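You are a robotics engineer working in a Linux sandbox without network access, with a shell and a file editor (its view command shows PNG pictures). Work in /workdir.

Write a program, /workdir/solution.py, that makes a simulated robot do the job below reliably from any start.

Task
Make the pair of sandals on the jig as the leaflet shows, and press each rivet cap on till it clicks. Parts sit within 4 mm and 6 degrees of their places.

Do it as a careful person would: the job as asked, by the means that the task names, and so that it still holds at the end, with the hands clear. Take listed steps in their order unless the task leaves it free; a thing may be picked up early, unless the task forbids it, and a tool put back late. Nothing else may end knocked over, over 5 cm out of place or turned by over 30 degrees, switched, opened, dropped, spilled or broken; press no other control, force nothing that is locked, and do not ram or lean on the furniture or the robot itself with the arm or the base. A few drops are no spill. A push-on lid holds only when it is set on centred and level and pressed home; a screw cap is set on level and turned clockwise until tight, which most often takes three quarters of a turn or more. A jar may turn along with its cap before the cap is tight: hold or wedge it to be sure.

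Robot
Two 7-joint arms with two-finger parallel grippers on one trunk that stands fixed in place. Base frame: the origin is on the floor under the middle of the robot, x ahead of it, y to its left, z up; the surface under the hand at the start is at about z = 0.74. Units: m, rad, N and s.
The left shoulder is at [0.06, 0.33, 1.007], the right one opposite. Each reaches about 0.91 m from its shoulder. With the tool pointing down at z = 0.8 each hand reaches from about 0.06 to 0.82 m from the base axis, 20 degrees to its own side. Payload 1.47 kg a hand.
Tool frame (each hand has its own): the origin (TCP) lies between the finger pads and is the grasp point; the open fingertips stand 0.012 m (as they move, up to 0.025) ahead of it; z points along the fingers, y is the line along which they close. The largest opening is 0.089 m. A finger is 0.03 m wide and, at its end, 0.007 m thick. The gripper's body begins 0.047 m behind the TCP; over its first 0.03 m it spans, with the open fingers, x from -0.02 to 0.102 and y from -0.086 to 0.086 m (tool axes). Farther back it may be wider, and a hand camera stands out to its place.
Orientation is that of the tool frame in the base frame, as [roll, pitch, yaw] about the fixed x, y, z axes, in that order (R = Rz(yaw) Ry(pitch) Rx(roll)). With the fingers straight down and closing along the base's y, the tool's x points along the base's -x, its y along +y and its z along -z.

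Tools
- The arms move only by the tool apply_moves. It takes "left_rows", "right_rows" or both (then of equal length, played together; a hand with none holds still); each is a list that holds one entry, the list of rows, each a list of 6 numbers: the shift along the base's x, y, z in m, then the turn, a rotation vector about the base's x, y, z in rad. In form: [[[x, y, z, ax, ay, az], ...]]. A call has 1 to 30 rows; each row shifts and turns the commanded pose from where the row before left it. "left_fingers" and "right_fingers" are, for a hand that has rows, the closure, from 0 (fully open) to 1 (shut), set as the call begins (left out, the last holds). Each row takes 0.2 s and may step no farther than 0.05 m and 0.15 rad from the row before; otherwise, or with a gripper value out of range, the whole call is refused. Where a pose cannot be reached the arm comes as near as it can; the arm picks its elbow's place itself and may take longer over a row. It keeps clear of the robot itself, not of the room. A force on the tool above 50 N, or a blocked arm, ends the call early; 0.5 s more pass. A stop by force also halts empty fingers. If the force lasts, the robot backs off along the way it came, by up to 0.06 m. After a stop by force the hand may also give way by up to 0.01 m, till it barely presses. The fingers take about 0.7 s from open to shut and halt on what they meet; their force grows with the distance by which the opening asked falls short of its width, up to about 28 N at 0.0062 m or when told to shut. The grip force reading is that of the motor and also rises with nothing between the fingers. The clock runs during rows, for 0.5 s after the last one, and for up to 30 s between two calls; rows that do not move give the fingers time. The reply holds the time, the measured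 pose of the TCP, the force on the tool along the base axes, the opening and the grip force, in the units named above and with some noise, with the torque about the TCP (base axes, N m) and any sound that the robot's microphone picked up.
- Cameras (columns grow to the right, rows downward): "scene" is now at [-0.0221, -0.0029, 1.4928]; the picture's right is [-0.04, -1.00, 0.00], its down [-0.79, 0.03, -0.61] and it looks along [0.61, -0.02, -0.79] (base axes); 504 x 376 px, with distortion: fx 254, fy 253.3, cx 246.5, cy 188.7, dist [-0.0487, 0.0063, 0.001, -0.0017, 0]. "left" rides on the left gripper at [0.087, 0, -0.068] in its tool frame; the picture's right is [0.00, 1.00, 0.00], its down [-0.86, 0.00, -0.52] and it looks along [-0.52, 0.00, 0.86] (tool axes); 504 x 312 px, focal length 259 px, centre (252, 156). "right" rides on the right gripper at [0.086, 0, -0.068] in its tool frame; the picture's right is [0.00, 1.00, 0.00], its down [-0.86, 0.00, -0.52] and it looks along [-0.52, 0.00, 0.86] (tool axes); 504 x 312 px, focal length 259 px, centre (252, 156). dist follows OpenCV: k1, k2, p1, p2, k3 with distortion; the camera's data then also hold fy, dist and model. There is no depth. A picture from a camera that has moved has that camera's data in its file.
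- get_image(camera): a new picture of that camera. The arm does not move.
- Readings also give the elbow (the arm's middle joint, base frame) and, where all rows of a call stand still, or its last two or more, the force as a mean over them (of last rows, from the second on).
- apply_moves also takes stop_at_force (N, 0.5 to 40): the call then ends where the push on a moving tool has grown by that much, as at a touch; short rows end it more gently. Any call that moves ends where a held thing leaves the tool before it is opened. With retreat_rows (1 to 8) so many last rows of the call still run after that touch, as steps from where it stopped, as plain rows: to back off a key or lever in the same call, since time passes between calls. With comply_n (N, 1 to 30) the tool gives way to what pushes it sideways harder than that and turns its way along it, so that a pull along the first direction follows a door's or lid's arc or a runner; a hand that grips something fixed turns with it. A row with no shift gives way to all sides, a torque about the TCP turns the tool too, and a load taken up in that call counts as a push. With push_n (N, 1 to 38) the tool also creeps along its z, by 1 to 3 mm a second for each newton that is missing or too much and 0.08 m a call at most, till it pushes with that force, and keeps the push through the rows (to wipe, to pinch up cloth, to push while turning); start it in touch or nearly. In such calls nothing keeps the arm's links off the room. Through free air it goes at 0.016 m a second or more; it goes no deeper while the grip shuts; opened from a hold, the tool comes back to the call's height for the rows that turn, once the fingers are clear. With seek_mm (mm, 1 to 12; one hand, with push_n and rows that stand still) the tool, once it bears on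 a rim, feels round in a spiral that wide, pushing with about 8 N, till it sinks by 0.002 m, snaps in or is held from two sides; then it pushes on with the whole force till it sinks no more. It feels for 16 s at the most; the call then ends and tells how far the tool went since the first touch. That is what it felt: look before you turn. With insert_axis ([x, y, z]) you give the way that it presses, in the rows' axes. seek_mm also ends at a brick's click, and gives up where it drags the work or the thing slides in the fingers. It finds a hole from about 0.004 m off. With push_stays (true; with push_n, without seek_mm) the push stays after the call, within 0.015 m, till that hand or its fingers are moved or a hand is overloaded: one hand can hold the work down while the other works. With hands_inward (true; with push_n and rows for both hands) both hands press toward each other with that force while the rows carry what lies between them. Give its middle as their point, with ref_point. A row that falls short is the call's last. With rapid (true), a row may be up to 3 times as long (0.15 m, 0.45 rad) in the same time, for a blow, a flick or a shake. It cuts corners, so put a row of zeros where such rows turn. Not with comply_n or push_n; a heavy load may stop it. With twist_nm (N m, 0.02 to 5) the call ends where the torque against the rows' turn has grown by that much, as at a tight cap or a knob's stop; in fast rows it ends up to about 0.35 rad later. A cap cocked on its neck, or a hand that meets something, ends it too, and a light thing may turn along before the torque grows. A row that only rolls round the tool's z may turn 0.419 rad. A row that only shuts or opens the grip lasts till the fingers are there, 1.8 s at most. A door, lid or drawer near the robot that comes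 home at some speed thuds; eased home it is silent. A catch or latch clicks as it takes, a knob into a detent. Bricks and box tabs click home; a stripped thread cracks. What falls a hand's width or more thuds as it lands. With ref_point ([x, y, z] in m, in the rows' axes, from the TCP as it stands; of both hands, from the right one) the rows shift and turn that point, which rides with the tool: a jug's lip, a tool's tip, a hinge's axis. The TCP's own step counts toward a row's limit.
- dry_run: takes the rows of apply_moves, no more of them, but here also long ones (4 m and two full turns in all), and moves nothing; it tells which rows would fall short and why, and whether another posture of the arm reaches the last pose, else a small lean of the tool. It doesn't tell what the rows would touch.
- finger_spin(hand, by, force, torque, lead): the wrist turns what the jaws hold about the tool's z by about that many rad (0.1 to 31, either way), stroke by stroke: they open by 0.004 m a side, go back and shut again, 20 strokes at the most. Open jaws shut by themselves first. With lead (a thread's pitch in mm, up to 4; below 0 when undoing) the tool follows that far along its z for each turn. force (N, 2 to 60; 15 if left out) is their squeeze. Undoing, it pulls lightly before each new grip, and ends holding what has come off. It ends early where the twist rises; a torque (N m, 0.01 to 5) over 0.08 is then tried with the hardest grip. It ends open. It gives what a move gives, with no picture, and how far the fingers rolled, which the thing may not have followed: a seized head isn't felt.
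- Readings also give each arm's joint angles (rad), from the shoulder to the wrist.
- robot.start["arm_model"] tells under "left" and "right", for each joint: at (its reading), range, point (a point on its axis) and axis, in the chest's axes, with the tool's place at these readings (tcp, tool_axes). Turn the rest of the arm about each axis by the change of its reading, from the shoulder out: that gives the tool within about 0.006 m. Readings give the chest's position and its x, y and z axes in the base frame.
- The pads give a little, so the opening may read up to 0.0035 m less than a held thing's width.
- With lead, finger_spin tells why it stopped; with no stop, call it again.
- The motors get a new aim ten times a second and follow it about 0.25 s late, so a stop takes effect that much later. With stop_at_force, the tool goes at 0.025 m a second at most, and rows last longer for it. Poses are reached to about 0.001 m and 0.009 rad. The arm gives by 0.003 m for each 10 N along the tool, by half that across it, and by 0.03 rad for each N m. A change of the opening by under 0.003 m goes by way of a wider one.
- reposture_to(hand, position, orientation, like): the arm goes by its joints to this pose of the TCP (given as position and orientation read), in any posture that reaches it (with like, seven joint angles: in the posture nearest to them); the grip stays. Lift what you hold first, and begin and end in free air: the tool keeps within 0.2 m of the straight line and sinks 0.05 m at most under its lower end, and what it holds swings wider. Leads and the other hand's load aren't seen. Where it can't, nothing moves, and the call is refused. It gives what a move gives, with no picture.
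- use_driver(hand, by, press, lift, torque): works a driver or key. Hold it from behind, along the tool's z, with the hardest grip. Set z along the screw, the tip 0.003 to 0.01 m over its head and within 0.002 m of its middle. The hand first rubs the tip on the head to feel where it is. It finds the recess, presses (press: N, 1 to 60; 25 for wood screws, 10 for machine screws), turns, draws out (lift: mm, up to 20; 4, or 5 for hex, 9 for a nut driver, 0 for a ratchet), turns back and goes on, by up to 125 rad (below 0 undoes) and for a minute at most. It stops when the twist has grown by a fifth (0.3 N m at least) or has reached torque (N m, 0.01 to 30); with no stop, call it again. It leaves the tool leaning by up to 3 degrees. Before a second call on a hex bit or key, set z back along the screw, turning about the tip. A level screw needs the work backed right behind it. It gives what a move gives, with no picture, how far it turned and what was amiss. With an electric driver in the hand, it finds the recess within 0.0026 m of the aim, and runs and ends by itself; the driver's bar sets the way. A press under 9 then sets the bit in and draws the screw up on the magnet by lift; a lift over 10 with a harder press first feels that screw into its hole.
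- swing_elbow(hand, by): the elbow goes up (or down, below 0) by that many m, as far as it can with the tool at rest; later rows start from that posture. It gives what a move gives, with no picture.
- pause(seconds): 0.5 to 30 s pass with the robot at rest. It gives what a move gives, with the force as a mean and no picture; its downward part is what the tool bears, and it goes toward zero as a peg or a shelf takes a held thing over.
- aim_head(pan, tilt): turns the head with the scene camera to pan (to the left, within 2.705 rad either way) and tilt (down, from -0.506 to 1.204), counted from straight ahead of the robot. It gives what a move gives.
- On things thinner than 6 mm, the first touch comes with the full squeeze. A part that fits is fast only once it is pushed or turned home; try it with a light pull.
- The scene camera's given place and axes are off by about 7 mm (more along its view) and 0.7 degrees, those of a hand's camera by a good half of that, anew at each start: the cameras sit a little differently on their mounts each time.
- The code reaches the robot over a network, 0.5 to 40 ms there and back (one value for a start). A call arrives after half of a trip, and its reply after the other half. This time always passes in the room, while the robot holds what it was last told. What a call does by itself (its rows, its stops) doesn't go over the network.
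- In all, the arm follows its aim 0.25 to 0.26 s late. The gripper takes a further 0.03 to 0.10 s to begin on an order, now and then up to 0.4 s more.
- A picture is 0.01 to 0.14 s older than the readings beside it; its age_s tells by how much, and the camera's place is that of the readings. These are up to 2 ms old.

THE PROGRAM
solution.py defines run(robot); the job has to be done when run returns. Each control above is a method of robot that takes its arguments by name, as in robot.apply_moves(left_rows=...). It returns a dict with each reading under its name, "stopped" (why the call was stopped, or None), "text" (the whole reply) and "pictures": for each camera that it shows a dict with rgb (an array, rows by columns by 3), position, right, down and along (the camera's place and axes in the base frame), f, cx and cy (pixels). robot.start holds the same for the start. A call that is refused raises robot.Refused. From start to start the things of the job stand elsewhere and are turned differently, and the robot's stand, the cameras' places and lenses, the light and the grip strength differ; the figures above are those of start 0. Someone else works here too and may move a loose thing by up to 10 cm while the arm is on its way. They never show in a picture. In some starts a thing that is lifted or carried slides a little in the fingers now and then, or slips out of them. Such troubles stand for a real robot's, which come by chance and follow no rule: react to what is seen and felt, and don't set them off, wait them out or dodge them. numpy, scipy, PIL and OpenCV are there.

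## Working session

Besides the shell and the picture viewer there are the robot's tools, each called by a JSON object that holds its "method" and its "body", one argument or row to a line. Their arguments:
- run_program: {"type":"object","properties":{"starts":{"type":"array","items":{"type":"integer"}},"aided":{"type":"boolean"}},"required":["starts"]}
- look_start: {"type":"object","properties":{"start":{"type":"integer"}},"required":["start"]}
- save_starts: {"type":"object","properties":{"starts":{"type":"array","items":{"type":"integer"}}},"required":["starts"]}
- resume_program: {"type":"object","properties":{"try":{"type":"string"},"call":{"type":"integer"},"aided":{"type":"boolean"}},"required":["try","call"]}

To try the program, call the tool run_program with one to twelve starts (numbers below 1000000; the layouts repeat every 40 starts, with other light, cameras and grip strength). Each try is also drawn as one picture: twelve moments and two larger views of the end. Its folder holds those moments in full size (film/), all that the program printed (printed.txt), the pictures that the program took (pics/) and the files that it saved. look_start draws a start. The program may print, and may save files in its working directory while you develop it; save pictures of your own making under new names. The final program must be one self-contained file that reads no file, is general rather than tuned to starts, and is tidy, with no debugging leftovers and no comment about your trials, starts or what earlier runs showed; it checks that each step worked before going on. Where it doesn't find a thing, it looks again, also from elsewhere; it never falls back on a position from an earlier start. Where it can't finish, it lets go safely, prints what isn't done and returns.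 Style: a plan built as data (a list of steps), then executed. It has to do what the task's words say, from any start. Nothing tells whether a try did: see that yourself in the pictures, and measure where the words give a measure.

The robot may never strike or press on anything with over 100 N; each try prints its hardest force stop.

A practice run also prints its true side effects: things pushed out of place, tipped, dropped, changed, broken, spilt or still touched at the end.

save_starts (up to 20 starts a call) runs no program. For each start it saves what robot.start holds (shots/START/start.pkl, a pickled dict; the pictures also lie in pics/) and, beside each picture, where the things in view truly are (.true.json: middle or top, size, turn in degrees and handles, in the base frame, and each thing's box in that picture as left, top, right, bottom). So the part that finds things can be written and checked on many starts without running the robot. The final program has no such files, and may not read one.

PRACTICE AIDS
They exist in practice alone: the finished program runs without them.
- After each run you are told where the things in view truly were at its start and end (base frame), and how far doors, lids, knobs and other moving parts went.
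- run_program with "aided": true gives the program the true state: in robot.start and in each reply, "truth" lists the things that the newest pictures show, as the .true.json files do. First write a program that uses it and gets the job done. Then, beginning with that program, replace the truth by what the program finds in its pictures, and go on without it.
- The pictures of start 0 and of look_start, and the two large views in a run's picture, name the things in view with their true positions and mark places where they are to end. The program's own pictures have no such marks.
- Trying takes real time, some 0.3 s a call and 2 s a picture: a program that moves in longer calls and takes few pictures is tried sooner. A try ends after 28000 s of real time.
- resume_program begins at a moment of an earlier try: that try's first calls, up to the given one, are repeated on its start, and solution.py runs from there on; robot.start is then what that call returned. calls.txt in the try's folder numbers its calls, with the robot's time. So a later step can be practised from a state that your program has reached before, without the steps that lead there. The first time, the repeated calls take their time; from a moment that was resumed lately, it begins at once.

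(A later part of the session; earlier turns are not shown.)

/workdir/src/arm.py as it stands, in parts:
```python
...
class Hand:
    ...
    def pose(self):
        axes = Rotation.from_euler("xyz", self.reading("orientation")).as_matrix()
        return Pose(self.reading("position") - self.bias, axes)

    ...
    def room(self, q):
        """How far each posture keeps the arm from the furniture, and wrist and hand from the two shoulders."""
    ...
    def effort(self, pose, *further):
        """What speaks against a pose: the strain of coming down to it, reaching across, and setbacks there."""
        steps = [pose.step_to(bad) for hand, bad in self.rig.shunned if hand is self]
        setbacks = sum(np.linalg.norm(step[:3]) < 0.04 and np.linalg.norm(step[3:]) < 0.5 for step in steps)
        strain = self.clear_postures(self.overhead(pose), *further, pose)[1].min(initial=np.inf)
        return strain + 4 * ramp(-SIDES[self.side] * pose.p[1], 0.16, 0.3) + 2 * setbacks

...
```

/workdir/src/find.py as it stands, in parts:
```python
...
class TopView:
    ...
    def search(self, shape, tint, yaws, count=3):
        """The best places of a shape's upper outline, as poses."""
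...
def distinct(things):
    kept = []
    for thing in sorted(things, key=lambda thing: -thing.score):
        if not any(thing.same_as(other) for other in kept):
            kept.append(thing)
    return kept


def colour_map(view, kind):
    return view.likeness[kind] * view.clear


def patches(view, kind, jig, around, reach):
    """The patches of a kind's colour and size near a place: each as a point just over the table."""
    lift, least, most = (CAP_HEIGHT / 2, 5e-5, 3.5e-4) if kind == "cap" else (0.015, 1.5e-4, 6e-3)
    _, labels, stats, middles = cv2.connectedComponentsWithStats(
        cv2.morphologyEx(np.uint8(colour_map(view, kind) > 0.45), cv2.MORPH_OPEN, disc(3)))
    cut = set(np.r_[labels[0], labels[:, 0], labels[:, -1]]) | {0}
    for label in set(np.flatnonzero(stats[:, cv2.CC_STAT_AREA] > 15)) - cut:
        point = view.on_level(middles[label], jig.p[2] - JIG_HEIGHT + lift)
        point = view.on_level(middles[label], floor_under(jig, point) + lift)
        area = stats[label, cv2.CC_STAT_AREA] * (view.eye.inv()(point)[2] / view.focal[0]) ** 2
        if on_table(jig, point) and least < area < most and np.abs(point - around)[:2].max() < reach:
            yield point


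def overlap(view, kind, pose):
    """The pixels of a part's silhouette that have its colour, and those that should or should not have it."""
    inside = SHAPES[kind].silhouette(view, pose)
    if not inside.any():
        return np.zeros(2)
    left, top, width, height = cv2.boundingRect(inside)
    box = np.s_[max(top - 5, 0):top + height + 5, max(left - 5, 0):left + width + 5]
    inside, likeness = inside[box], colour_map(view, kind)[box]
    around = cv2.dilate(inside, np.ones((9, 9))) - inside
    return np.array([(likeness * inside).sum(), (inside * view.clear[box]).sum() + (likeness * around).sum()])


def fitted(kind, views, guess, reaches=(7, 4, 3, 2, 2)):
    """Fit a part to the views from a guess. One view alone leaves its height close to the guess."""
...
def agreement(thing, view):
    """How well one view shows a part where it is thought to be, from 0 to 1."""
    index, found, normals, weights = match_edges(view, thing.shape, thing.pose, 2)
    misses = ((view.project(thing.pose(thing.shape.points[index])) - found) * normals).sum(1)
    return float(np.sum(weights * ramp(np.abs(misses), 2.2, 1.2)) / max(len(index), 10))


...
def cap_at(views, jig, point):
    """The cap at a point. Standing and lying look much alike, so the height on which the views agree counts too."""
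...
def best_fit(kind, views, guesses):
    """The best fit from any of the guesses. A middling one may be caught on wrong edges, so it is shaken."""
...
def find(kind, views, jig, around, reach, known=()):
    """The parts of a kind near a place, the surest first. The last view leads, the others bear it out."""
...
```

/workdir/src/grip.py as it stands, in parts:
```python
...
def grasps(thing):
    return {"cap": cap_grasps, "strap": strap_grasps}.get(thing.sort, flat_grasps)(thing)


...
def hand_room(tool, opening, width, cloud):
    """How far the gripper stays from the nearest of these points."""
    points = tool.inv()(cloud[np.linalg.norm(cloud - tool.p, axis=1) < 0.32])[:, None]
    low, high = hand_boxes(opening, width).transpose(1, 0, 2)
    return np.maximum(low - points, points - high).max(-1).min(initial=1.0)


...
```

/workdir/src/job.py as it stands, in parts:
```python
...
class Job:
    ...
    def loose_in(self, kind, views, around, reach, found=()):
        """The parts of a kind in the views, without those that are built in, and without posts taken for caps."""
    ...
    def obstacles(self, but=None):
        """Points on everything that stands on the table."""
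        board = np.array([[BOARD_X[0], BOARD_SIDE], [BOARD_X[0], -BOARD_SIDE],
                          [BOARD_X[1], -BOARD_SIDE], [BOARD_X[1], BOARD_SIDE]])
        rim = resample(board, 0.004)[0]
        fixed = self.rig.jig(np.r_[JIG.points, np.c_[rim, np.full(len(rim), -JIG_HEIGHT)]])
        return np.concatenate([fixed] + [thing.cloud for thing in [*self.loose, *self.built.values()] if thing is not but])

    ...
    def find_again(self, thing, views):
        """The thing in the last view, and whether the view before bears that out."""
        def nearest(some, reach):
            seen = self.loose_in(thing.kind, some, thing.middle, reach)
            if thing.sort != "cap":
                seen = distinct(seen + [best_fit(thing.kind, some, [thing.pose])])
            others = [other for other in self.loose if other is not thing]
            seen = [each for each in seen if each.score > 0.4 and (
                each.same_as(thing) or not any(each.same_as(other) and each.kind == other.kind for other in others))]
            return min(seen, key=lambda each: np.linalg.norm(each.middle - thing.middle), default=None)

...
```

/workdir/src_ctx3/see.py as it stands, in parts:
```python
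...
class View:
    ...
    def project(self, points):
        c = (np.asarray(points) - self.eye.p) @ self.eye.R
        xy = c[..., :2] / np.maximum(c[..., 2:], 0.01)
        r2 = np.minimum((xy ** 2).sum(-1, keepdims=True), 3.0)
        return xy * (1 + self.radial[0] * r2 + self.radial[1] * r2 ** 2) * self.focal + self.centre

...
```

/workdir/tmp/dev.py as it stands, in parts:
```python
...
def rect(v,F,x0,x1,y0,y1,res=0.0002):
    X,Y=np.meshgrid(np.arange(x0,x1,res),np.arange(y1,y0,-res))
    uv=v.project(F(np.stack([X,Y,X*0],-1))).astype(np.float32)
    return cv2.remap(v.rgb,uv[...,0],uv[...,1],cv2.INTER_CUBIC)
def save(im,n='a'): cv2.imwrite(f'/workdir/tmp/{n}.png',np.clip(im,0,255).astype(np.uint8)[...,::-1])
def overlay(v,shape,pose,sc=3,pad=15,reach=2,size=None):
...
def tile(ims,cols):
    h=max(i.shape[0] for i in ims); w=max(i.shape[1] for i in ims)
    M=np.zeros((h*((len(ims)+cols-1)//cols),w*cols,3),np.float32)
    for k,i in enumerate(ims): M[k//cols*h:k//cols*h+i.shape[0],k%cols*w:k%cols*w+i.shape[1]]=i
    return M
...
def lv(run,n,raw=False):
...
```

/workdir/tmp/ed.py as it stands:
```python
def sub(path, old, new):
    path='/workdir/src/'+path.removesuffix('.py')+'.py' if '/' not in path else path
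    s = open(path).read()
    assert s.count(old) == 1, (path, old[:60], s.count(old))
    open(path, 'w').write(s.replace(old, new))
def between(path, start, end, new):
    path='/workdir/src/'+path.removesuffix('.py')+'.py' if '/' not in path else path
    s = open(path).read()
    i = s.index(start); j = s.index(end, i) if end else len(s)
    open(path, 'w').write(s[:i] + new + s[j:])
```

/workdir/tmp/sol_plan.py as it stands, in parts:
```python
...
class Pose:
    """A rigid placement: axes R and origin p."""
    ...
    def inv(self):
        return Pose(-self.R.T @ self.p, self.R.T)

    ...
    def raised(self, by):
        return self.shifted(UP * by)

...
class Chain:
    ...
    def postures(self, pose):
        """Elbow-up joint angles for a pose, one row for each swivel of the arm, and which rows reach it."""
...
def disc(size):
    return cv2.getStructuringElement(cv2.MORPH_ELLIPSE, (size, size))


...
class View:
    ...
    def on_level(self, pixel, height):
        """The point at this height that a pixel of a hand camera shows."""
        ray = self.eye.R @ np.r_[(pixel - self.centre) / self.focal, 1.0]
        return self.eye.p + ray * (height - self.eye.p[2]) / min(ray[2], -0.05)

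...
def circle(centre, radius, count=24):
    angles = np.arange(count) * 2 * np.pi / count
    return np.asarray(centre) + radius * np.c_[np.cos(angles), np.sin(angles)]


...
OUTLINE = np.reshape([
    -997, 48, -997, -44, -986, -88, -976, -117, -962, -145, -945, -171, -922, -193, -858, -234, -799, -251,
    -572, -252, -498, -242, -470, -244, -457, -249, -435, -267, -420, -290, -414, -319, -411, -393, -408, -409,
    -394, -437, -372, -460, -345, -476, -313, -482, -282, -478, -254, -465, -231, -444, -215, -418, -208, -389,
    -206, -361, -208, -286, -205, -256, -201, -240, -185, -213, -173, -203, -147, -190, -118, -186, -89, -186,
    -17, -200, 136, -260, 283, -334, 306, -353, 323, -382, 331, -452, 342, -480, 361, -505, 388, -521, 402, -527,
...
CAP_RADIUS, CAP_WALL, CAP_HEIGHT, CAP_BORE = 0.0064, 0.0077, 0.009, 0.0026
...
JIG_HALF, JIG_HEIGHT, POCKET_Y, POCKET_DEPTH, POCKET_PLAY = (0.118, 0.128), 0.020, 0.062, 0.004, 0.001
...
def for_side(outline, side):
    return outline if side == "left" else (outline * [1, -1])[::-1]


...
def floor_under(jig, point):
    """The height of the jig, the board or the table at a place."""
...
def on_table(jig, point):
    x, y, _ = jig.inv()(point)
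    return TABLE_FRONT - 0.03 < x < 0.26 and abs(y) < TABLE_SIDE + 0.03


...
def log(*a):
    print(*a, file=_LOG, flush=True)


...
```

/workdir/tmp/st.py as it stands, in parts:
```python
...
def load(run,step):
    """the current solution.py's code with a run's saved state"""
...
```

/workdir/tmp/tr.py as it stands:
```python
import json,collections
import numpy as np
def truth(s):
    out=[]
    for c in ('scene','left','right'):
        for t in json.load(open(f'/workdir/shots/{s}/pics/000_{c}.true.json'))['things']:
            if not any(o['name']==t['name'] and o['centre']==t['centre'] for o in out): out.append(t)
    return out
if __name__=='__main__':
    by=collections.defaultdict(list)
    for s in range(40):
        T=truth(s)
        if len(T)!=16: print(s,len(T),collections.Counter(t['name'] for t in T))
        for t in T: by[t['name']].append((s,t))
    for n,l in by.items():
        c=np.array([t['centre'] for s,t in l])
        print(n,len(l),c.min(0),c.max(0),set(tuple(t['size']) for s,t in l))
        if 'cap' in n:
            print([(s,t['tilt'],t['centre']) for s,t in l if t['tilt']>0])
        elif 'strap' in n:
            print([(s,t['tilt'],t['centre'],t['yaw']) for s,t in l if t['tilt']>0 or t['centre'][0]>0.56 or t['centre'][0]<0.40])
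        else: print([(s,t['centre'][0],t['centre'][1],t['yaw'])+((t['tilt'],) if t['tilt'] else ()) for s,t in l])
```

View /workdir/tmp/a.png

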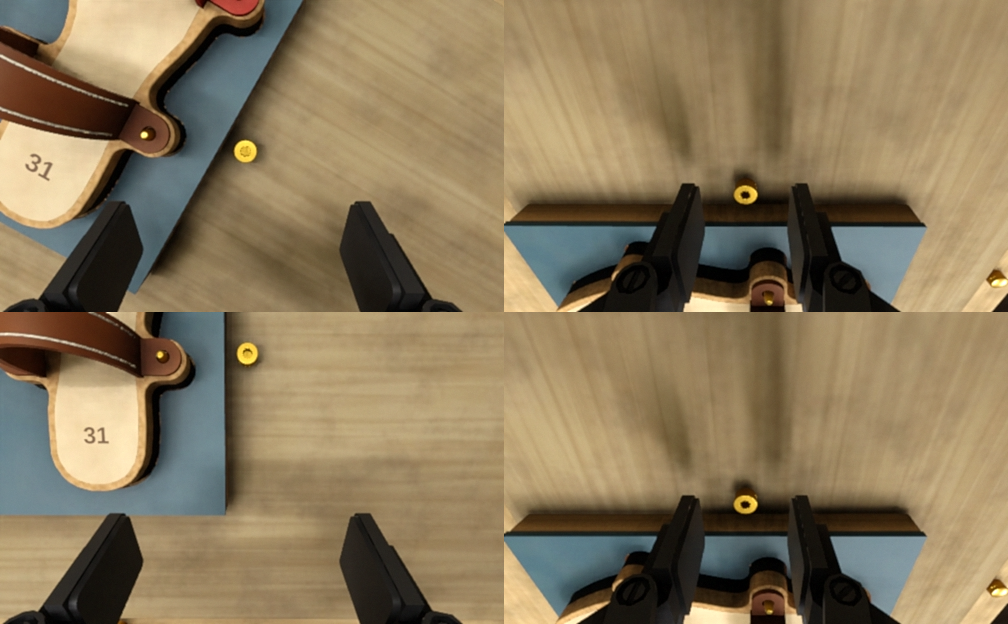

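```bash
cd /workdir && cat > tmp/a.py <<'E'
from dev import *
from find import *
vs=[lv('035_start57',n) for n in (106,107,108,109)]
jig=vs[0].jig
ims=[]
for a,b in ((0,1),(2,3)):
    v=vs[b]; P=np.array([0.5715,-0.086,0.754])
    print([np.round(p,3) for p in patches(v,'cap',jig,P,0.15)])
    for t in find('cap',[vs[a],v],jig,P,0.04): print(t.score,t.pose.p,t.pose.tilt)
    t=fitted('cap',[vs[a],v],Pose(P)); print('fit',t.score,t.pose.p,[agreement(t,w) for w in (vs[a],v)],[overlap(w,'cap',t.pose) for w in (vs[a],v)])
    ims+=[overlay(vs[a],t.shape,t.pose,size=240),overlay(v,t.shape,t.pose,size=240)]
    u=v.project(P).astype(int); c=colour_map(v,'cap')[u[1]-24:u[1]+24,u[0]-24:u[0]+24]
    ims+=[cv2.resize(np.dstack([c*255]*3).astype(np.float32),(240,240),interpolation=cv2.INTER_NEAREST)]
save(tile(ims,3))
E
python3 tmp/a.py; sed -n 1,125p src/see.py
```

```text
[array([ 0.506, -0.087,  0.773]), array([ 0.559, -0.039,  0.773]), array([ 0.587, -0.019,  0.773]), array([ 0.557, -0.009,  0.773])]
fit 0.8240211583855316 [ 0.5715 -0.0864  0.7558] [1.0, 0.9305513495779454] [array([429.8002, 527.2468]), array([469.6852, 692.0885])]
[array([ 0.507, -0.087,  0.773]), array([ 0.574, -0.029,  0.773])]
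fit 0.8109816382520613 [ 0.5718 -0.0858  0.7547] [1.0, 0.8928169946886124] [array([429.0992, 490.1215]), array([469.8911, 681.8684])]
import cv2
from functools import cached_property
from kin import *

# ---------------------------------------------------------------- pictures

LUMA = np.array([0.299, 0.587, 0.114], np.float32)
WOOD = np.array([160.0, 140.0, 105.0])
FINGER_HALF = 0.015
CAMERA = Pose([0.0865, 0.0, -0.0672], turn([0.0, -0.5437, 0.0]) @ about_z(np.pi / 2))  # in a hand's tool axes


def ramp(x, low, high):
    return np.clip((x - low) / (high - low), 0, 1)


def log_ratio(rgb, a, b):
    return np.log((rgb[..., a] + 6) / (rgb[..., b] + 6))


# How much a white-balanced colour looks like each material, from 0 to 1.
TINTS = {
    "blue": lambda c: ramp(log_ratio(c, 2, 0), -0.2, 0.2) * ramp(c[..., 2], 35, 70),
    "black": lambda c: ramp(c[..., 0], 95, 55) * ramp(c[..., 2], 100, 65) * ramp(log_ratio(c, 0, 2), 0.55, 0.25),
    "brown": lambda c: ramp(log_ratio(c, 0, 1), 0.24, 0.44) * ramp(log_ratio(c, 1, 2), 0.95, 0.7),
    "red": lambda c: ramp(log_ratio(c, 0, 1) - log_ratio(c, 1, 2), 0.2, 0.55),
    "brass": lambda c: ramp(log_ratio(c, 1, 2), 0.45, 0.8) * ramp(log_ratio(c, 0, 1), 0.65, 0.45),
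    "cream": lambda c: 2.2 * np.log(c[..., 2] + 10) - 1.2 * np.log(c[..., 0] + 10),
    "light": lambda c: np.log(c @ LUMA + 20),
}


def tip_depth(opening):
    """How far the fingertips stand ahead of the TCP; the fingers swing on links."""
    return np.sqrt(0.055 ** 2 - (opening / 2 - 0.0088) ** 2) - 0.030


def disc(size):
    return cv2.getStructuringElement(cv2.MORPH_ELLIPSE, (size, size))


def box_corners(x, y, z):
    return np.array([[a, b, c] for a in x for b in y for c in z])


class View:
    """A picture with its camera's geometry."""

    def __init__(self, picture):
        axes = np.stack([picture["right"], picture["down"], picture["along"]], 1)
        self.given = self.eye = Pose(picture["position"], turn(turn_of(axes)))
        self.raw = self.rgb = np.asarray(picture["rgb"], np.float32)
        self.given_focal = self.focal = np.array([picture["f"], picture.get("fy", picture["f"])])
        self.centre = np.array([picture["cx"], picture["cy"]]) - 0.5
        self.radial = np.array(picture.get("dist", [0.0, 0.0]))[:2]
        self.clear = np.ones(self.rgb.shape[:2], np.uint8)

    @cached_property
    def unstitched(self):
        """The picture without thin bright lines, such as the seams of a strap."""
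        return cv2.morphologyEx(cv2.GaussianBlur(self.rgb, (0, 0), 0.6), cv2.MORPH_OPEN, disc(5))

    @cached_property
    def likeness(self):
        """How much each pixel looks like a cap, like a strap, and like a red one."""
        brass = np.float32(TINTS["brass"](cv2.GaussianBlur(self.rgb, (0, 0), 0.8)))
        leather, red = (np.float32(TINTS[tint](self.unstitched)) for tint in ("brown", "red"))
        return {"cap": cv2.morphologyEx(cv2.morphologyEx(brass, cv2.MORPH_CLOSE, disc(3)), cv2.MORPH_OPEN, disc(3)),
                "red strap": leather * red,
                "brown strap": cv2.morphologyEx(leather, cv2.MORPH_CLOSE, disc(3)) * (1 - cv2.dilate(ramp(red, 0.5, 1), disc(7)))}

    def correct(self, mount):
        """Apply a camera's mounting error: shift, turn and relative change of focal length."""
        self.eye = self.given @ Pose(mount[:3], turn(mount[3:6]))
        self.focal = self.given_focal * (1 + mount[6])
        return self

    def balance(self, gains):
        """Take out the camera's colour cast, and even out its exposure on whatever has the colour of wood."""
        rgb = self.raw * np.float32(gains)
        some = cv2.blur(rgb, (3, 3))[::3, ::3]
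        wood = some[(np.abs(log_ratio(some, 0, 1) - 0.13) < 0.08) & (np.abs(log_ratio(some, 1, 2) - 0.29) < 0.1)]
        self.rgb = rgb * np.float32(WOOD[1] / np.percentile(wood[:, 1], 45) if len(wood) > 1000 else 1)
        return self

    def project(self, points):
        c = (np.asarray(points) - self.eye.p) @ self.eye.R
        xy = c[..., :2] / np.maximum(c[..., 2:], 0.01)
        r2 = np.minimum((xy ** 2).sum(-1, keepdims=True), 3.0)
        return xy * (1 + self.radial[0] * r2 + self.radial[1] * r2 ** 2) * self.focal + self.centre

    def on_level(self, pixel, height):
        """The point at this height that a pixel of a hand camera shows."""
        ray = self.eye.R @ np.r_[(pixel - self.centre) / self.focal, 1.0]
        return self.eye.p + ray * (height - self.eye.p[2]) / min(ray[2], -0.05)

    def hide(self, points, margin=3):
        """Mark what lies behind this convex body as unseen."""
        hull = cv2.convexHull(np.round(self.project(points)).astype(np.int32))
        cv2.fillConvexPoly(self.clear, hull, 0)
        cv2.polylines(self.clear, [hull], True, 0, 2 * margin)

    def hide_shape(self, shape, pose, margin=3):
        self.clear[cv2.dilate(shape.silhouette(self, pose), np.ones((2 * margin + 1,) * 2)) > 0] = 0

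    def hide_fingers(self, tool, opening, margin=3):
        tip, gap = tip_depth(opening), opening / 2
        for side in (-1, 1):
            for half, inner, outer, near, far in ((FINGER_HALF, 0, 0.007, 0, 0.02), (0.016, 0, 0.012, 0.017, 0.05),
                                                  (0.02, 0, 0.021, 0.042, 0.075)):
                self.hide(tool(box_corners((-half, half), (side * (gap + inner), side * (gap + outer)),
                                           (tip - near, tip - far))), margin)
        return self

    def sample(self, image, pixels):
        pixels = np.asarray(pixels, np.float32)
        grid = pixels.reshape(-1, pixels.shape[-2], 2)
        values = cv2.remap(image, grid[..., 0], grid[..., 1], cv2.INTER_LINEAR)
        return values.reshape(pixels.shape[:-1] + image.shape[2:])

    def shows(self, pixels):
        return self.sample(self.clear, pixels) > 0


# ---------------------------------------------------------------- edge models
```

View /workdir/tmp/a.png

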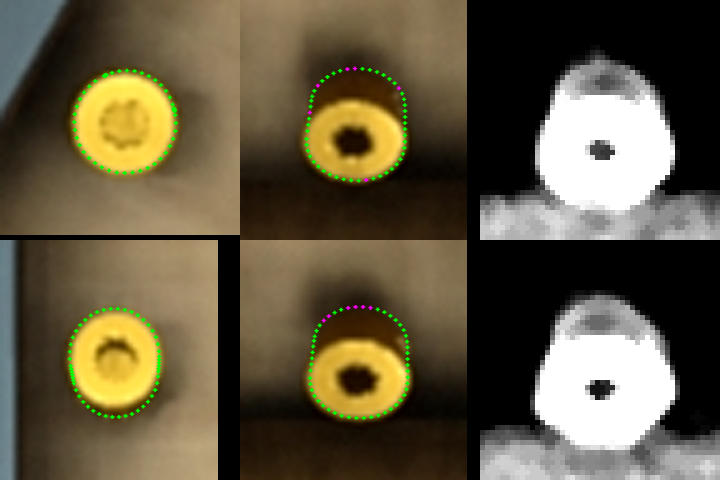

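```bash
cd /workdir && cp -r src src_ctx8 && cat > tmp/e.py <<'E'
from ed import *
between('find','def patches(','def overlap(','''def patches(view, kind, jig, around, reach):
    """The patches of a kind's colour and size near a place: each as a point just over the table."""
    lift, least, most = (CAP_HEIGHT / 2, 5e-5, 3.5e-4) if kind == "cap" else (0.015, 1.5e-4, 6e-3)
    for darkest in (0, 110) if kind == "cap" else (0,):  # dark wood, such as the jig's side, has the hue of brass
        mask = np.uint8((colour_map(view, kind) > 0.45) & (view.rgb[..., 0] >= darkest))
        _, labels, stats, middles = cv2.connectedComponentsWithStats(cv2.morphologyEx(mask, cv2.MORPH_OPEN, disc(3)))
        cut = set(np.r_[labels[0], labels[:, 0], labels[:, -1]]) | {0}
        for label in set(np.flatnonzero(stats[:, cv2.CC_STAT_AREA] > 15)) - cut:
            point = view.on_level(middles[label], jig.p[2] - JIG_HEIGHT + lift)
            point = view.on_level(middles[label], floor_under(jig, point) + lift)
            area = stats[label, cv2.CC_STAT_AREA] * (view.eye.inv()(point)[2] / view.focal[0]) ** 2
            if on_table(jig, point) and least < area < most and np.abs(point - around)[:2].max() < reach:
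                yield point


''')
sub('job','''            seen = self.loose_in(thing.kind, some, thing.middle, reach)
            if thing.sort != "cap":
                seen = distinct(seen + [best_fit(thing.kind, some, [thing.pose])])
''','''            unmoved = cap_at(some, jig, thing.middle) if thing.sort == "cap" else best_fit(thing.kind, some, [thing.pose])
            seen = distinct(self.loose_in(thing.kind, some, thing.middle, reach) + [unmoved])
''')
E
python3 tmp/e.py; git status 2>/dev/null | head -1; cat tmp/capset.py; ls tmp | tr '\n' ' '
```

```text
import re,glob,pickle,os
out=[]
for f in sorted(glob.glob('/workdir/runs/*/log.txt')):
    run=f.split('/')[-2]
    if int(run[:3])<19: continue
    L=open(f).read().splitlines(); pic=None; top=None
    for l in L:
        m=re.match(r'   \[pic v(\d+) ',l)
        if m: pic=int(m[1])
        m=re.match(r'   seen cap ([\d.]+) \[(.*?)\] tilt (\d+) (confirmed)?',l)
        if m:
            if not m[4]: top=pic
            elif top is not None and os.path.exists(f'/workdir/runs/{run}/v{pic:03d}.pkl'):
                out.append((run,top,pic,[float(x) for x in m[2].split()],int(m[3]))); top=None
pickle.dump(out,open('/workdir/tmp/capset.pkl','wb'))
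import collections
print(len(out),collections.Counter(round(o[4]/90)*90 for o in out))
R.pkl a.png a.py b.png b.py base0.py base1.py cal0.pkl cal0.py cal1.pkl cal1.py capres.pkl capset.pkl capset.py col.py dev.py e.py ed.py geo1.py geo2.pkl geo2.py geo3.py geo4.py geo5.py l0.png l1.png l2.png l3.png l4.png m0.png m1.png mont.py plan40.py plan40.txt pre.txt sol_plan.py solution_keep.py st.py sv.py t.py t1.py t2.py t3.py t4.py t5.py t6.py t7.py tr.py tri.py w x.py 
```

```bash
cd /workdir && cat > tmp/e.py <<'E'
from ed import *
sub('job','''        def nearest(some, reach):
            unmoved = cap_at(some, jig, thing.middle) if thing.sort == "cap" else best_fit(thing.kind, some, [thing.pose])
''','''        def nearest(some, reach):
            unmoved = cap_at(some, self.rig.jig, thing.middle) if thing.sort == "cap" else best_fit(
                thing.kind, some, [thing.pose])
''')
E
python3 tmp/e.py; ./L 035_start63 | sed -n '/right footbed on/,$p' | cut -c1-190 | head -60; cat tmp/plan40.py
```

```text
== right footbed on the right sandal (step 7, call 144, cpu 26)
   seen right footbed 1.0 [ 0.5878 -0.4265  0.7511] tilt 4  None
   seen right footbed 1.0 [ 0.5878 -0.4267  0.7511] tilt 5 confirmed [1.0, 1.0]
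   seen right footbed 1.0 [ 0.5879 -0.4266  0.7513] tilt 5 confirmed [1.0, 1.0]
move right right footbed aside [ 0.564 -0.211  0.776]
TROUBLE the fingers did not close on the right footbed as they should
   state 50 (at 50, call 164, cpu 36)
   seen right footbed 1.0 [ 0.5767 -0.4438  0.7495] tilt 4  None
   seen right footbed 1.0 [ 0.5766 -0.4438  0.7496] tilt 5 confirmed [1.0, 1.0]
move right right footbed aside [ 0.571 -0.208  0.776]
TROUBLE the fingers did not close on the right footbed as they should
   state 51 (at 51, call 176, cpu 42)
   seen right footbed 1.0 [ 0.5611 -0.4601  0.748 ] tilt 4  None
   seen right footbed 1.0 [ 0.5612 -0.4602  0.7486] tilt 5 confirmed [1.0, 1.0]
move right right footbed aside [ 0.582 -0.206  0.776]
TROUBLE the fingers did not close on the right footbed as they should
   state 52 (at 52, call 189, cpu 49)
TROUBLE the right hand finds no clear way
   state 53 (at 53, call 190, cpu 53)
   seen right footbed 1.0 [ 0.556  -0.4722  0.7454] tilt 0  None
TROUBLE no hand can take the right footbed where it lies
   state 54 (at 54, call 194, cpu 58)
TROUBLE the right hand finds no clear way
   state 55 (at 55, call 194, cpu 65)
TROUBLE the right hand finds no clear way
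   state 56 (at 56, call 194, cpu 72)
TROUBLE the right hand finds no clear way
   state 57 (at 57, call 194, cpu 80)
END ['right footbed on the right sandal'] 335.7 cpu 80
import sys,types,pickle,time,os
import numpy as np
from tr import truth
os.makedirs('/workdir/tmp/w',exist_ok=True); os.chdir('/workdir/tmp/w')
m=types.ModuleType('sol'); sys.modules['sol']=m
exec(compile(open('/workdir/tmp/sol_plan.py').read(),'sol_plan','exec'),m.__dict__); m.log=lambda *a:None
N={'left-foot sandal sole':'left sole','right-foot sandal sole':'right sole','left-foot cork footbed':'left footbed','right-foot cork footbed':'right footbed','red toe strap':'red strap','brown instep strap':'brown strap','rivet cap':'cap'}
class Looked(Exception): pass
def one(s):
    st=pickle.load(open(f'/workdir/shots/{s}/start.pkl','rb'))
    job=m.Job(types.SimpleNamespace(start=st)); T=truth(s)
    soles=[t for t in T if 'sandal sole' in t['name']]
    j=[t for t in T if 'jig' in t['name']]
    job.rig.jig=jig=m.Pose(np.r_[j[0]['centre'][:2],0.769]) if j else None
    if jig is None: job.locate_jig(); jig=job.rig.jig
    for t in T:
        if t['name'] not in N: continue
        k=N[t['name']]; R=m.about_z(np.radians(t['yaw']+90))
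        if t['tilt']>135: R=R@m.DOWN
        elif t['tilt']>45: R=R@m.turn([0,np.pi/2,0])
        sh=m.SHAPES[k]; p=m.Pose(np.array(t['centre'])-R@sh.middle,R)
        p=p.raised(m.floor_under(jig,np.array(t['centre']))-p(sh.corners)[:,2].min())
        job.loose.append(m.Thing(k,p))
    out=[]; t0=time.time()
    for h in job.hands.values():
        h.park=lambda *a:None; h.look=lambda:None
        def fly(p,h=h,**k): h.aim=p
        h.fly=fly
    for name,act,*a in m.plan():
        if act is not m.Job.fit: continue
        kind,side,post=(a+[None])[:3]; note=''
        for _ in range(5):
            try:
                thing=job.next_up(kind,side)
                seats=job.seats(kind,side,post,jig) if thing.kind==kind else []
                mv=job.choose(thing,seats); job.overlook(thing,mv); mv=job.choose(thing,seats)
            except m.Trouble as e: note+=f' !{e}'; break
            if mv is None: note+=f' !none for {thing.kind} at {np.round(thing.middle-jig.p,3)}'; job.loose.remove(thing); break
            job.loose.remove(thing); e1,e2=mv.hand.effort(mv.grasp.tool),mv.hand.effort(mv.goal)
            if max(e1,e2)>2.5: note+=f' effort({e1:.1f},{e2:.1f})'
            new=m.Thing(thing.kind,mv.goal@mv.grasp.hold); mv.hand.aim=mv.goal.raised(0.03)
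            if mv.to_seat: job.built[kind,side,post]=new; break
            new=m.Thing(thing.kind,m.at_rest(new.pose)); job.loose.append(new)
            note+=f' {mv.hand.side[0]}-{mv.grasp.use}'+(f'({thing.kind})' if thing.kind!=kind else '')+(f'c{mv.grasp.cost:.0f}' if mv.grasp.use=='shift' and mv.grasp.cost>3 else '')
        else: note+=' !loop'
        if note: out.append(f'{kind.replace("right ","r").replace("left ","l")}:{note}')
    print(s,np.round(jig.p[:2],2),f'{time.time()-t0:.0f}s',' | '.join(out),flush=True)
for s in sys.argv[1:]: one(int(s))
```

```bash
cd /workdir && grep -n "pic v" runs/035_start63/log.txt | sed -n '30,50p' | tr '\n' ' '; cat > tmp/a.py <<'E'
from dev import *
from PIL import Image
import re
L=open('/workdir/runs/035_start63/log.txt').read()
n=[int(x) for x in re.findall(r'pic v(\d+)',L[L.index('== right footbed'):])]
print(n)
ims=[lv('035_start63',n[0]).rgb, np.array(Image.open(sorted(glob.glob('/workdir/runs/035_start63/pics/*scene*.png'))[0]))[:,:,:3]]
save(tile(ims,2))
E
python3 tmp/a.py; cat tmp/plan40.txt | cut -c1-220
```

```text
168:   [pic v029 left] 172:   [pic v030 left] 180:   [pic v031 left] 190:   [pic v032 left] 198:   [pic v033 right] 203:   [pic v034 right] 209:   [pic v035 right] 222:   [pic v036 right] 226:   [pic v037 right] 239:   [pic v038 right] 243:   [pic v039 right] 260:   [pic v040 right] [33, 34, 35, 36, 37, 38, 39, 40]
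1 [ 0.59 -0.04] 58s red strap: r-tip | cap: r-tip
2 [0.58 0.06] 60s rfootbed: r-shiftc4 | cap: l-tip l-tip
3 [ 0.49 -0.04] 16s rfootbed: r-shiftc4 | cap: !no cap is to be seen | cap: !no cap is to be seen | cap: !no cap is to be seen | cap: !no cap is to be seen | cap: !no cap is to be seen | cap: !no cap is to be seen | cap:
4 [ 0.65 -0.01] 42s cap: l-tip l-tip
5 [0.54 0.  ] 15s cap: !no cap is to be seen | cap: !no cap is to be seen | cap: !no cap is to be seen | cap: !no cap is to be seen | cap: !no cap is to be seen
6 [0.65 0.01] 48s rfootbed: r-shiftc4 | cap: r-tip r-tip
7 [0.59 0.07] 51s cap: l-tip l-tip
8 [0.57 0.05] 23s cap: !none for cap at [-0.2    0.165 -0.025]
9 [0.55 0.01] 23s 
10 [0.54 0.  ] 48s rfootbed: r-shiftc4 | cap: r-tip | cap: !none for cap at [-0.199 -0.279 -0.025]
11 [0.49 0.06] 16s cap: !no cap is to be seen | cap: !no cap is to be seen | cap: !no cap is to be seen | cap: !no cap is to be seen
12 [0.59 0.06] 33s cap: l-tip
13 [ 0.54 -0.05] 21s cap: !none for cap at [-0.134 -0.409 -0.025]
14 [ 0.44 -0.04] 22s cap: !no cap is to be seen | cap: !no cap is to be seen | cap: !no cap is to be seen | cap: !no cap is to be seen
15 [ 0.65 -0.  ] 19s cap: !none for cap at [-0.203  0.185 -0.025]
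16 [0.44 0.06] 15s rfootbed: r-shift | cap: !no cap is to be seen | cap: !no cap is to be seen | cap: !no cap is to be seen | cap: !no cap is to be seen | cap: !no cap is to be seen | cap: !no cap is to be seen
17 [0.59 0.06] 24s 
18 [0.6 0. ] 46s cap: l-tip l-tip | cap: !none for cap at [-0.202  0.027 -0.025]
19 [0.57 0.08] 97s lfootbed: l-shiftc4 | brown strap: l-tip | cap: !none for cap at [-0.201 -0.311 -0.025]
20 [0.49 0.  ] 13s cap: !no cap is to be seen | cap: !no cap is to be seen | cap: !no cap is to be seen | cap: !no cap is to be seen | cap: !no cap is to be seen | cap: !no cap is to be seen
21 [0.54 0.  ] 13s cap: !no cap is to be seen | cap: !no cap is to be seen | cap: !no cap is to be seen | cap: !no cap is to be seen
22 [ 0.59 -0.05] 37s lfootbed: l-shiftc4 | cap: r-tip | cap: !no cap is to be seen
23 [0.58 0.  ] 18s cap: !none for cap at [-0.202  0.17  -0.025]
24 [0.54 0.  ] 18s cap: !no cap is to be seen | cap: !no cap is to be seen | cap: !no cap is to be seen
25 [ 0.44 -0.04] 18s lfootbed: l-shiftc4 | cap: !no cap is to be seen | cap: !no cap is to be seen | cap: !no cap is to be seen | cap: !no cap is to be seen | cap: !no cap is to be seen | cap: !no cap is to be seen | cap
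26 [ 0.6  -0.05] 44s cap: r-tip r-tip
27 [0.54 0.02] 25s 
28 [ 0.49 -0.04] 125s brown strap: l-tip | cap: !no cap is to be seen | cap: !no cap is to be seen | cap: !no cap is to be seen | cap: !no cap is to be seen | cap: !no cap is to be seen
29 [0.64 0.02] 40s 
30 [0.49 0.06] 23s cap: !no cap is to be seen | cap: !no cap is to be seen | cap: !no cap is to be seen | cap: !no cap is to be seen | cap: !no cap is to be seen | cap: !no cap is to be seen
31 [0.58 0.04] 75s cap: l-tip l-tip
32 [ 0.54 -0.04] 144s red strap: l-tip | brown strap: !none for brown strap at [-0.169 -0.431 -0.006] | cap: r-tip
33 [ 0.44 -0.04] 33s rfootbed: r-shiftc4 | cap: !no cap is to be seen | cap: !no cap is to be seen | cap: !no cap is to be seen | cap: !no cap is to be seen | cap: !no cap is to be seen | cap: !no cap is to be seen | cap
34 [0.54 0.06] 47s cap: !none for cap at [-0.202 -0.134 -0.025]
35 [0.44 0.  ] 100s brown strap: r-tip | cap: !no cap is to be seen | cap: !no cap is to be seen | cap: !no cap is to be seen | cap: !no cap is to be seen | cap: !no cap is to be seen | cap: !no cap is to be seen | cap: 
36 [0.54 0.06] 36s cap: !no cap is to be seen | cap: !no cap is to be seen
37 [0.59 0.06] 36s lfootbed: l-shiftc4 | cap: !no cap is to be seen | cap: !no cap is to be seen | cap: !no cap is to be seen
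38 [0.54 0.01] 50s brown strap: !none for brown strap at [-0.101 -0.445 -0.006]
39 [0.54 0.06] 34s red strap: !none for red strap at [-0.063 -0.439 -0.015] | cap: !no cap is to be seen | cap: !no cap is to be seen | cap: !no cap is to be seen
```

View /workdir/tmp/a.png

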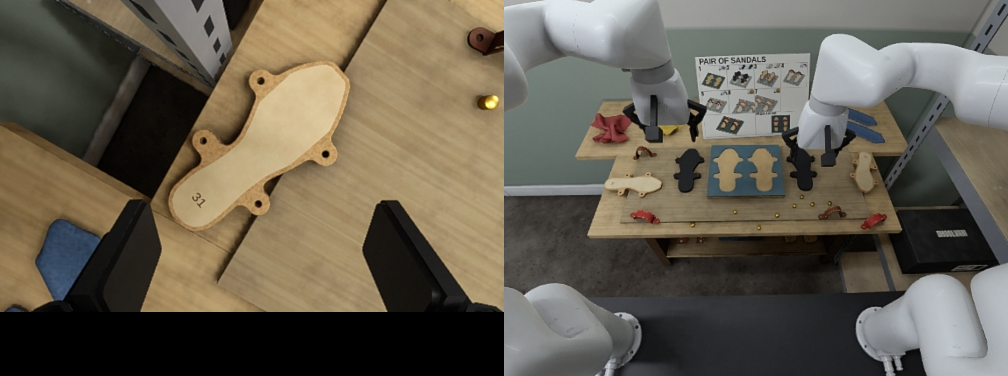

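```bash
cd /workdir && python3 build.py grip,job dev && cat > tmp/a.py <<'E'
from st import *
np.set_printoptions(precision=3,suppress=True,linewidth=170)
m,job=load('035_start63',7)
th=[t for t in job.loose if t.kind=='right footbed'][0]
print(th.pose.p,np.degrees(th.pose.yaw),job.rig.jig.p,job.rig.jig.inv()(th.middle))
h=job.hands['right']
seats=job.seats('right footbed','right',None,job.rig.jig)
cloud=job.obstacles(th)
for g in m.grasps(th):
    q,reached=h.chain.postures(g.tool); room=h.room(q)
    s=seats[0]@g.hold.inv()
    print(g.use,g.cost,np.round(g.tool.p,3),int(np.degrees(g.tool.yaw)),'room %.3f'%m.hand_room(g.tool,g.opening,g.width,cloud),'eff %.1f'%h.effort(g.tool),'reached',reached.sum(),'maxroom %.3f'%room[reached].max(initial=-1),'seat %.1f'%h.effort(s,s.raised(0.04)))
E
python3 tmp/a.py
```

```text
1903 lines
[ 0.588 -0.426  0.746] 162.03599203146814 [0.591 0.005 0.769] [-0.002 -0.431 -0.018]
fit 0.0 [ 0.649 -0.448  0.768] 162 room 0.007 eff inf reached 14 maxroom 0.002 seat 0.0
fit 1.2 [ 0.651 -0.449  0.769] 162 room 0.007 eff inf reached 14 maxroom -0.011 seat 0.0
fit 1.2 [ 0.646 -0.448  0.77 ] 161 room 0.007 eff 4.2 reached 14 maxroom 0.007 seat 0.0
fit 0.8 [ 0.649 -0.448  0.768] -17 room 0.007 eff inf reached 17 maxroom 0.002 seat 0.0
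fit 2.0 [ 0.646 -0.448  0.77 ] -18 room 0.007 eff 4.2 reached 17 maxroom 0.007 seat 0.0
fit 2.0 [ 0.651 -0.449  0.769] -17 room 0.007 eff inf reached 17 maxroom -0.011 seat 0.0
shift 2.0 [ 0.587 -0.425  0.768] -17 room 0.002 eff inf reached 17 maxroom -0.013 seat 0.0
shift 2.0 [ 0.587 -0.425  0.768] 162 room 0.002 eff inf reached 14 maxroom -0.013 seat 0.0
shift 4.0 [ 0.604 -0.48   0.767] 71 room 0.044 eff inf reached 17 maxroom -0.019 seat 0.0
shift 4.0 [ 0.604 -0.48   0.767] -108 room 0.044 eff inf reached 17 maxroom -0.019 seat 0.0
shift 9.0 [ 0.564 -0.365  0.779] 71 room 0.009 eff 0.2 reached 17 maxroom 0.051 seat 0.0
shift 9.0 [ 0.564 -0.365  0.779] -108 room 0.009 eff 0.5 reached 17 maxroom 0.021 seat 0.0
shift 9.0 [ 0.53  -0.466  0.769] 71 room 0.035 eff inf reached 17 maxroom -0.050 seat 0.0
shift 9.0 [ 0.53  -0.466  0.769] -108 room 0.035 eff inf reached 17 maxroom -0.074 seat 0.0
```

```bash
cd /workdir && cat > tmp/a.py <<'E'
from dev import *
from find import *
import re
L=open('/workdir/runs/035_start63/log.txt').read()
ims=[]
for name,kind in (('right footbed on','right footbed'),('left footbed on','left footbed'),('right sole on','right sole'),('left sole on','left sole')):
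    S=L[L.index('== '+name):]
    n=int(re.search(r'pic v(\d+)',S)[1]); P=np.array(re.search(r'seen .*?\[(.*?)\]',S)[1].split(),float)
    v=lv('035_start63',n)
    t=find(kind,[v],v.jig,P,0.05)[0]
    im=rect(v,t.pose.raised(0.01),-0.11,0.11,-0.065,0.065,0.0004)
    for p in for_side(OUTLINE,kind.split()[0]): cv2.circle(im,(int((p[0]+0.11)/0.0004),int((0.065-p[1])/0.0004)),1,(0,255,0),-1)
    ims.append(im)
save(tile(ims,2))
E
python3 tmp/a.py
```

```text
(no output)
```

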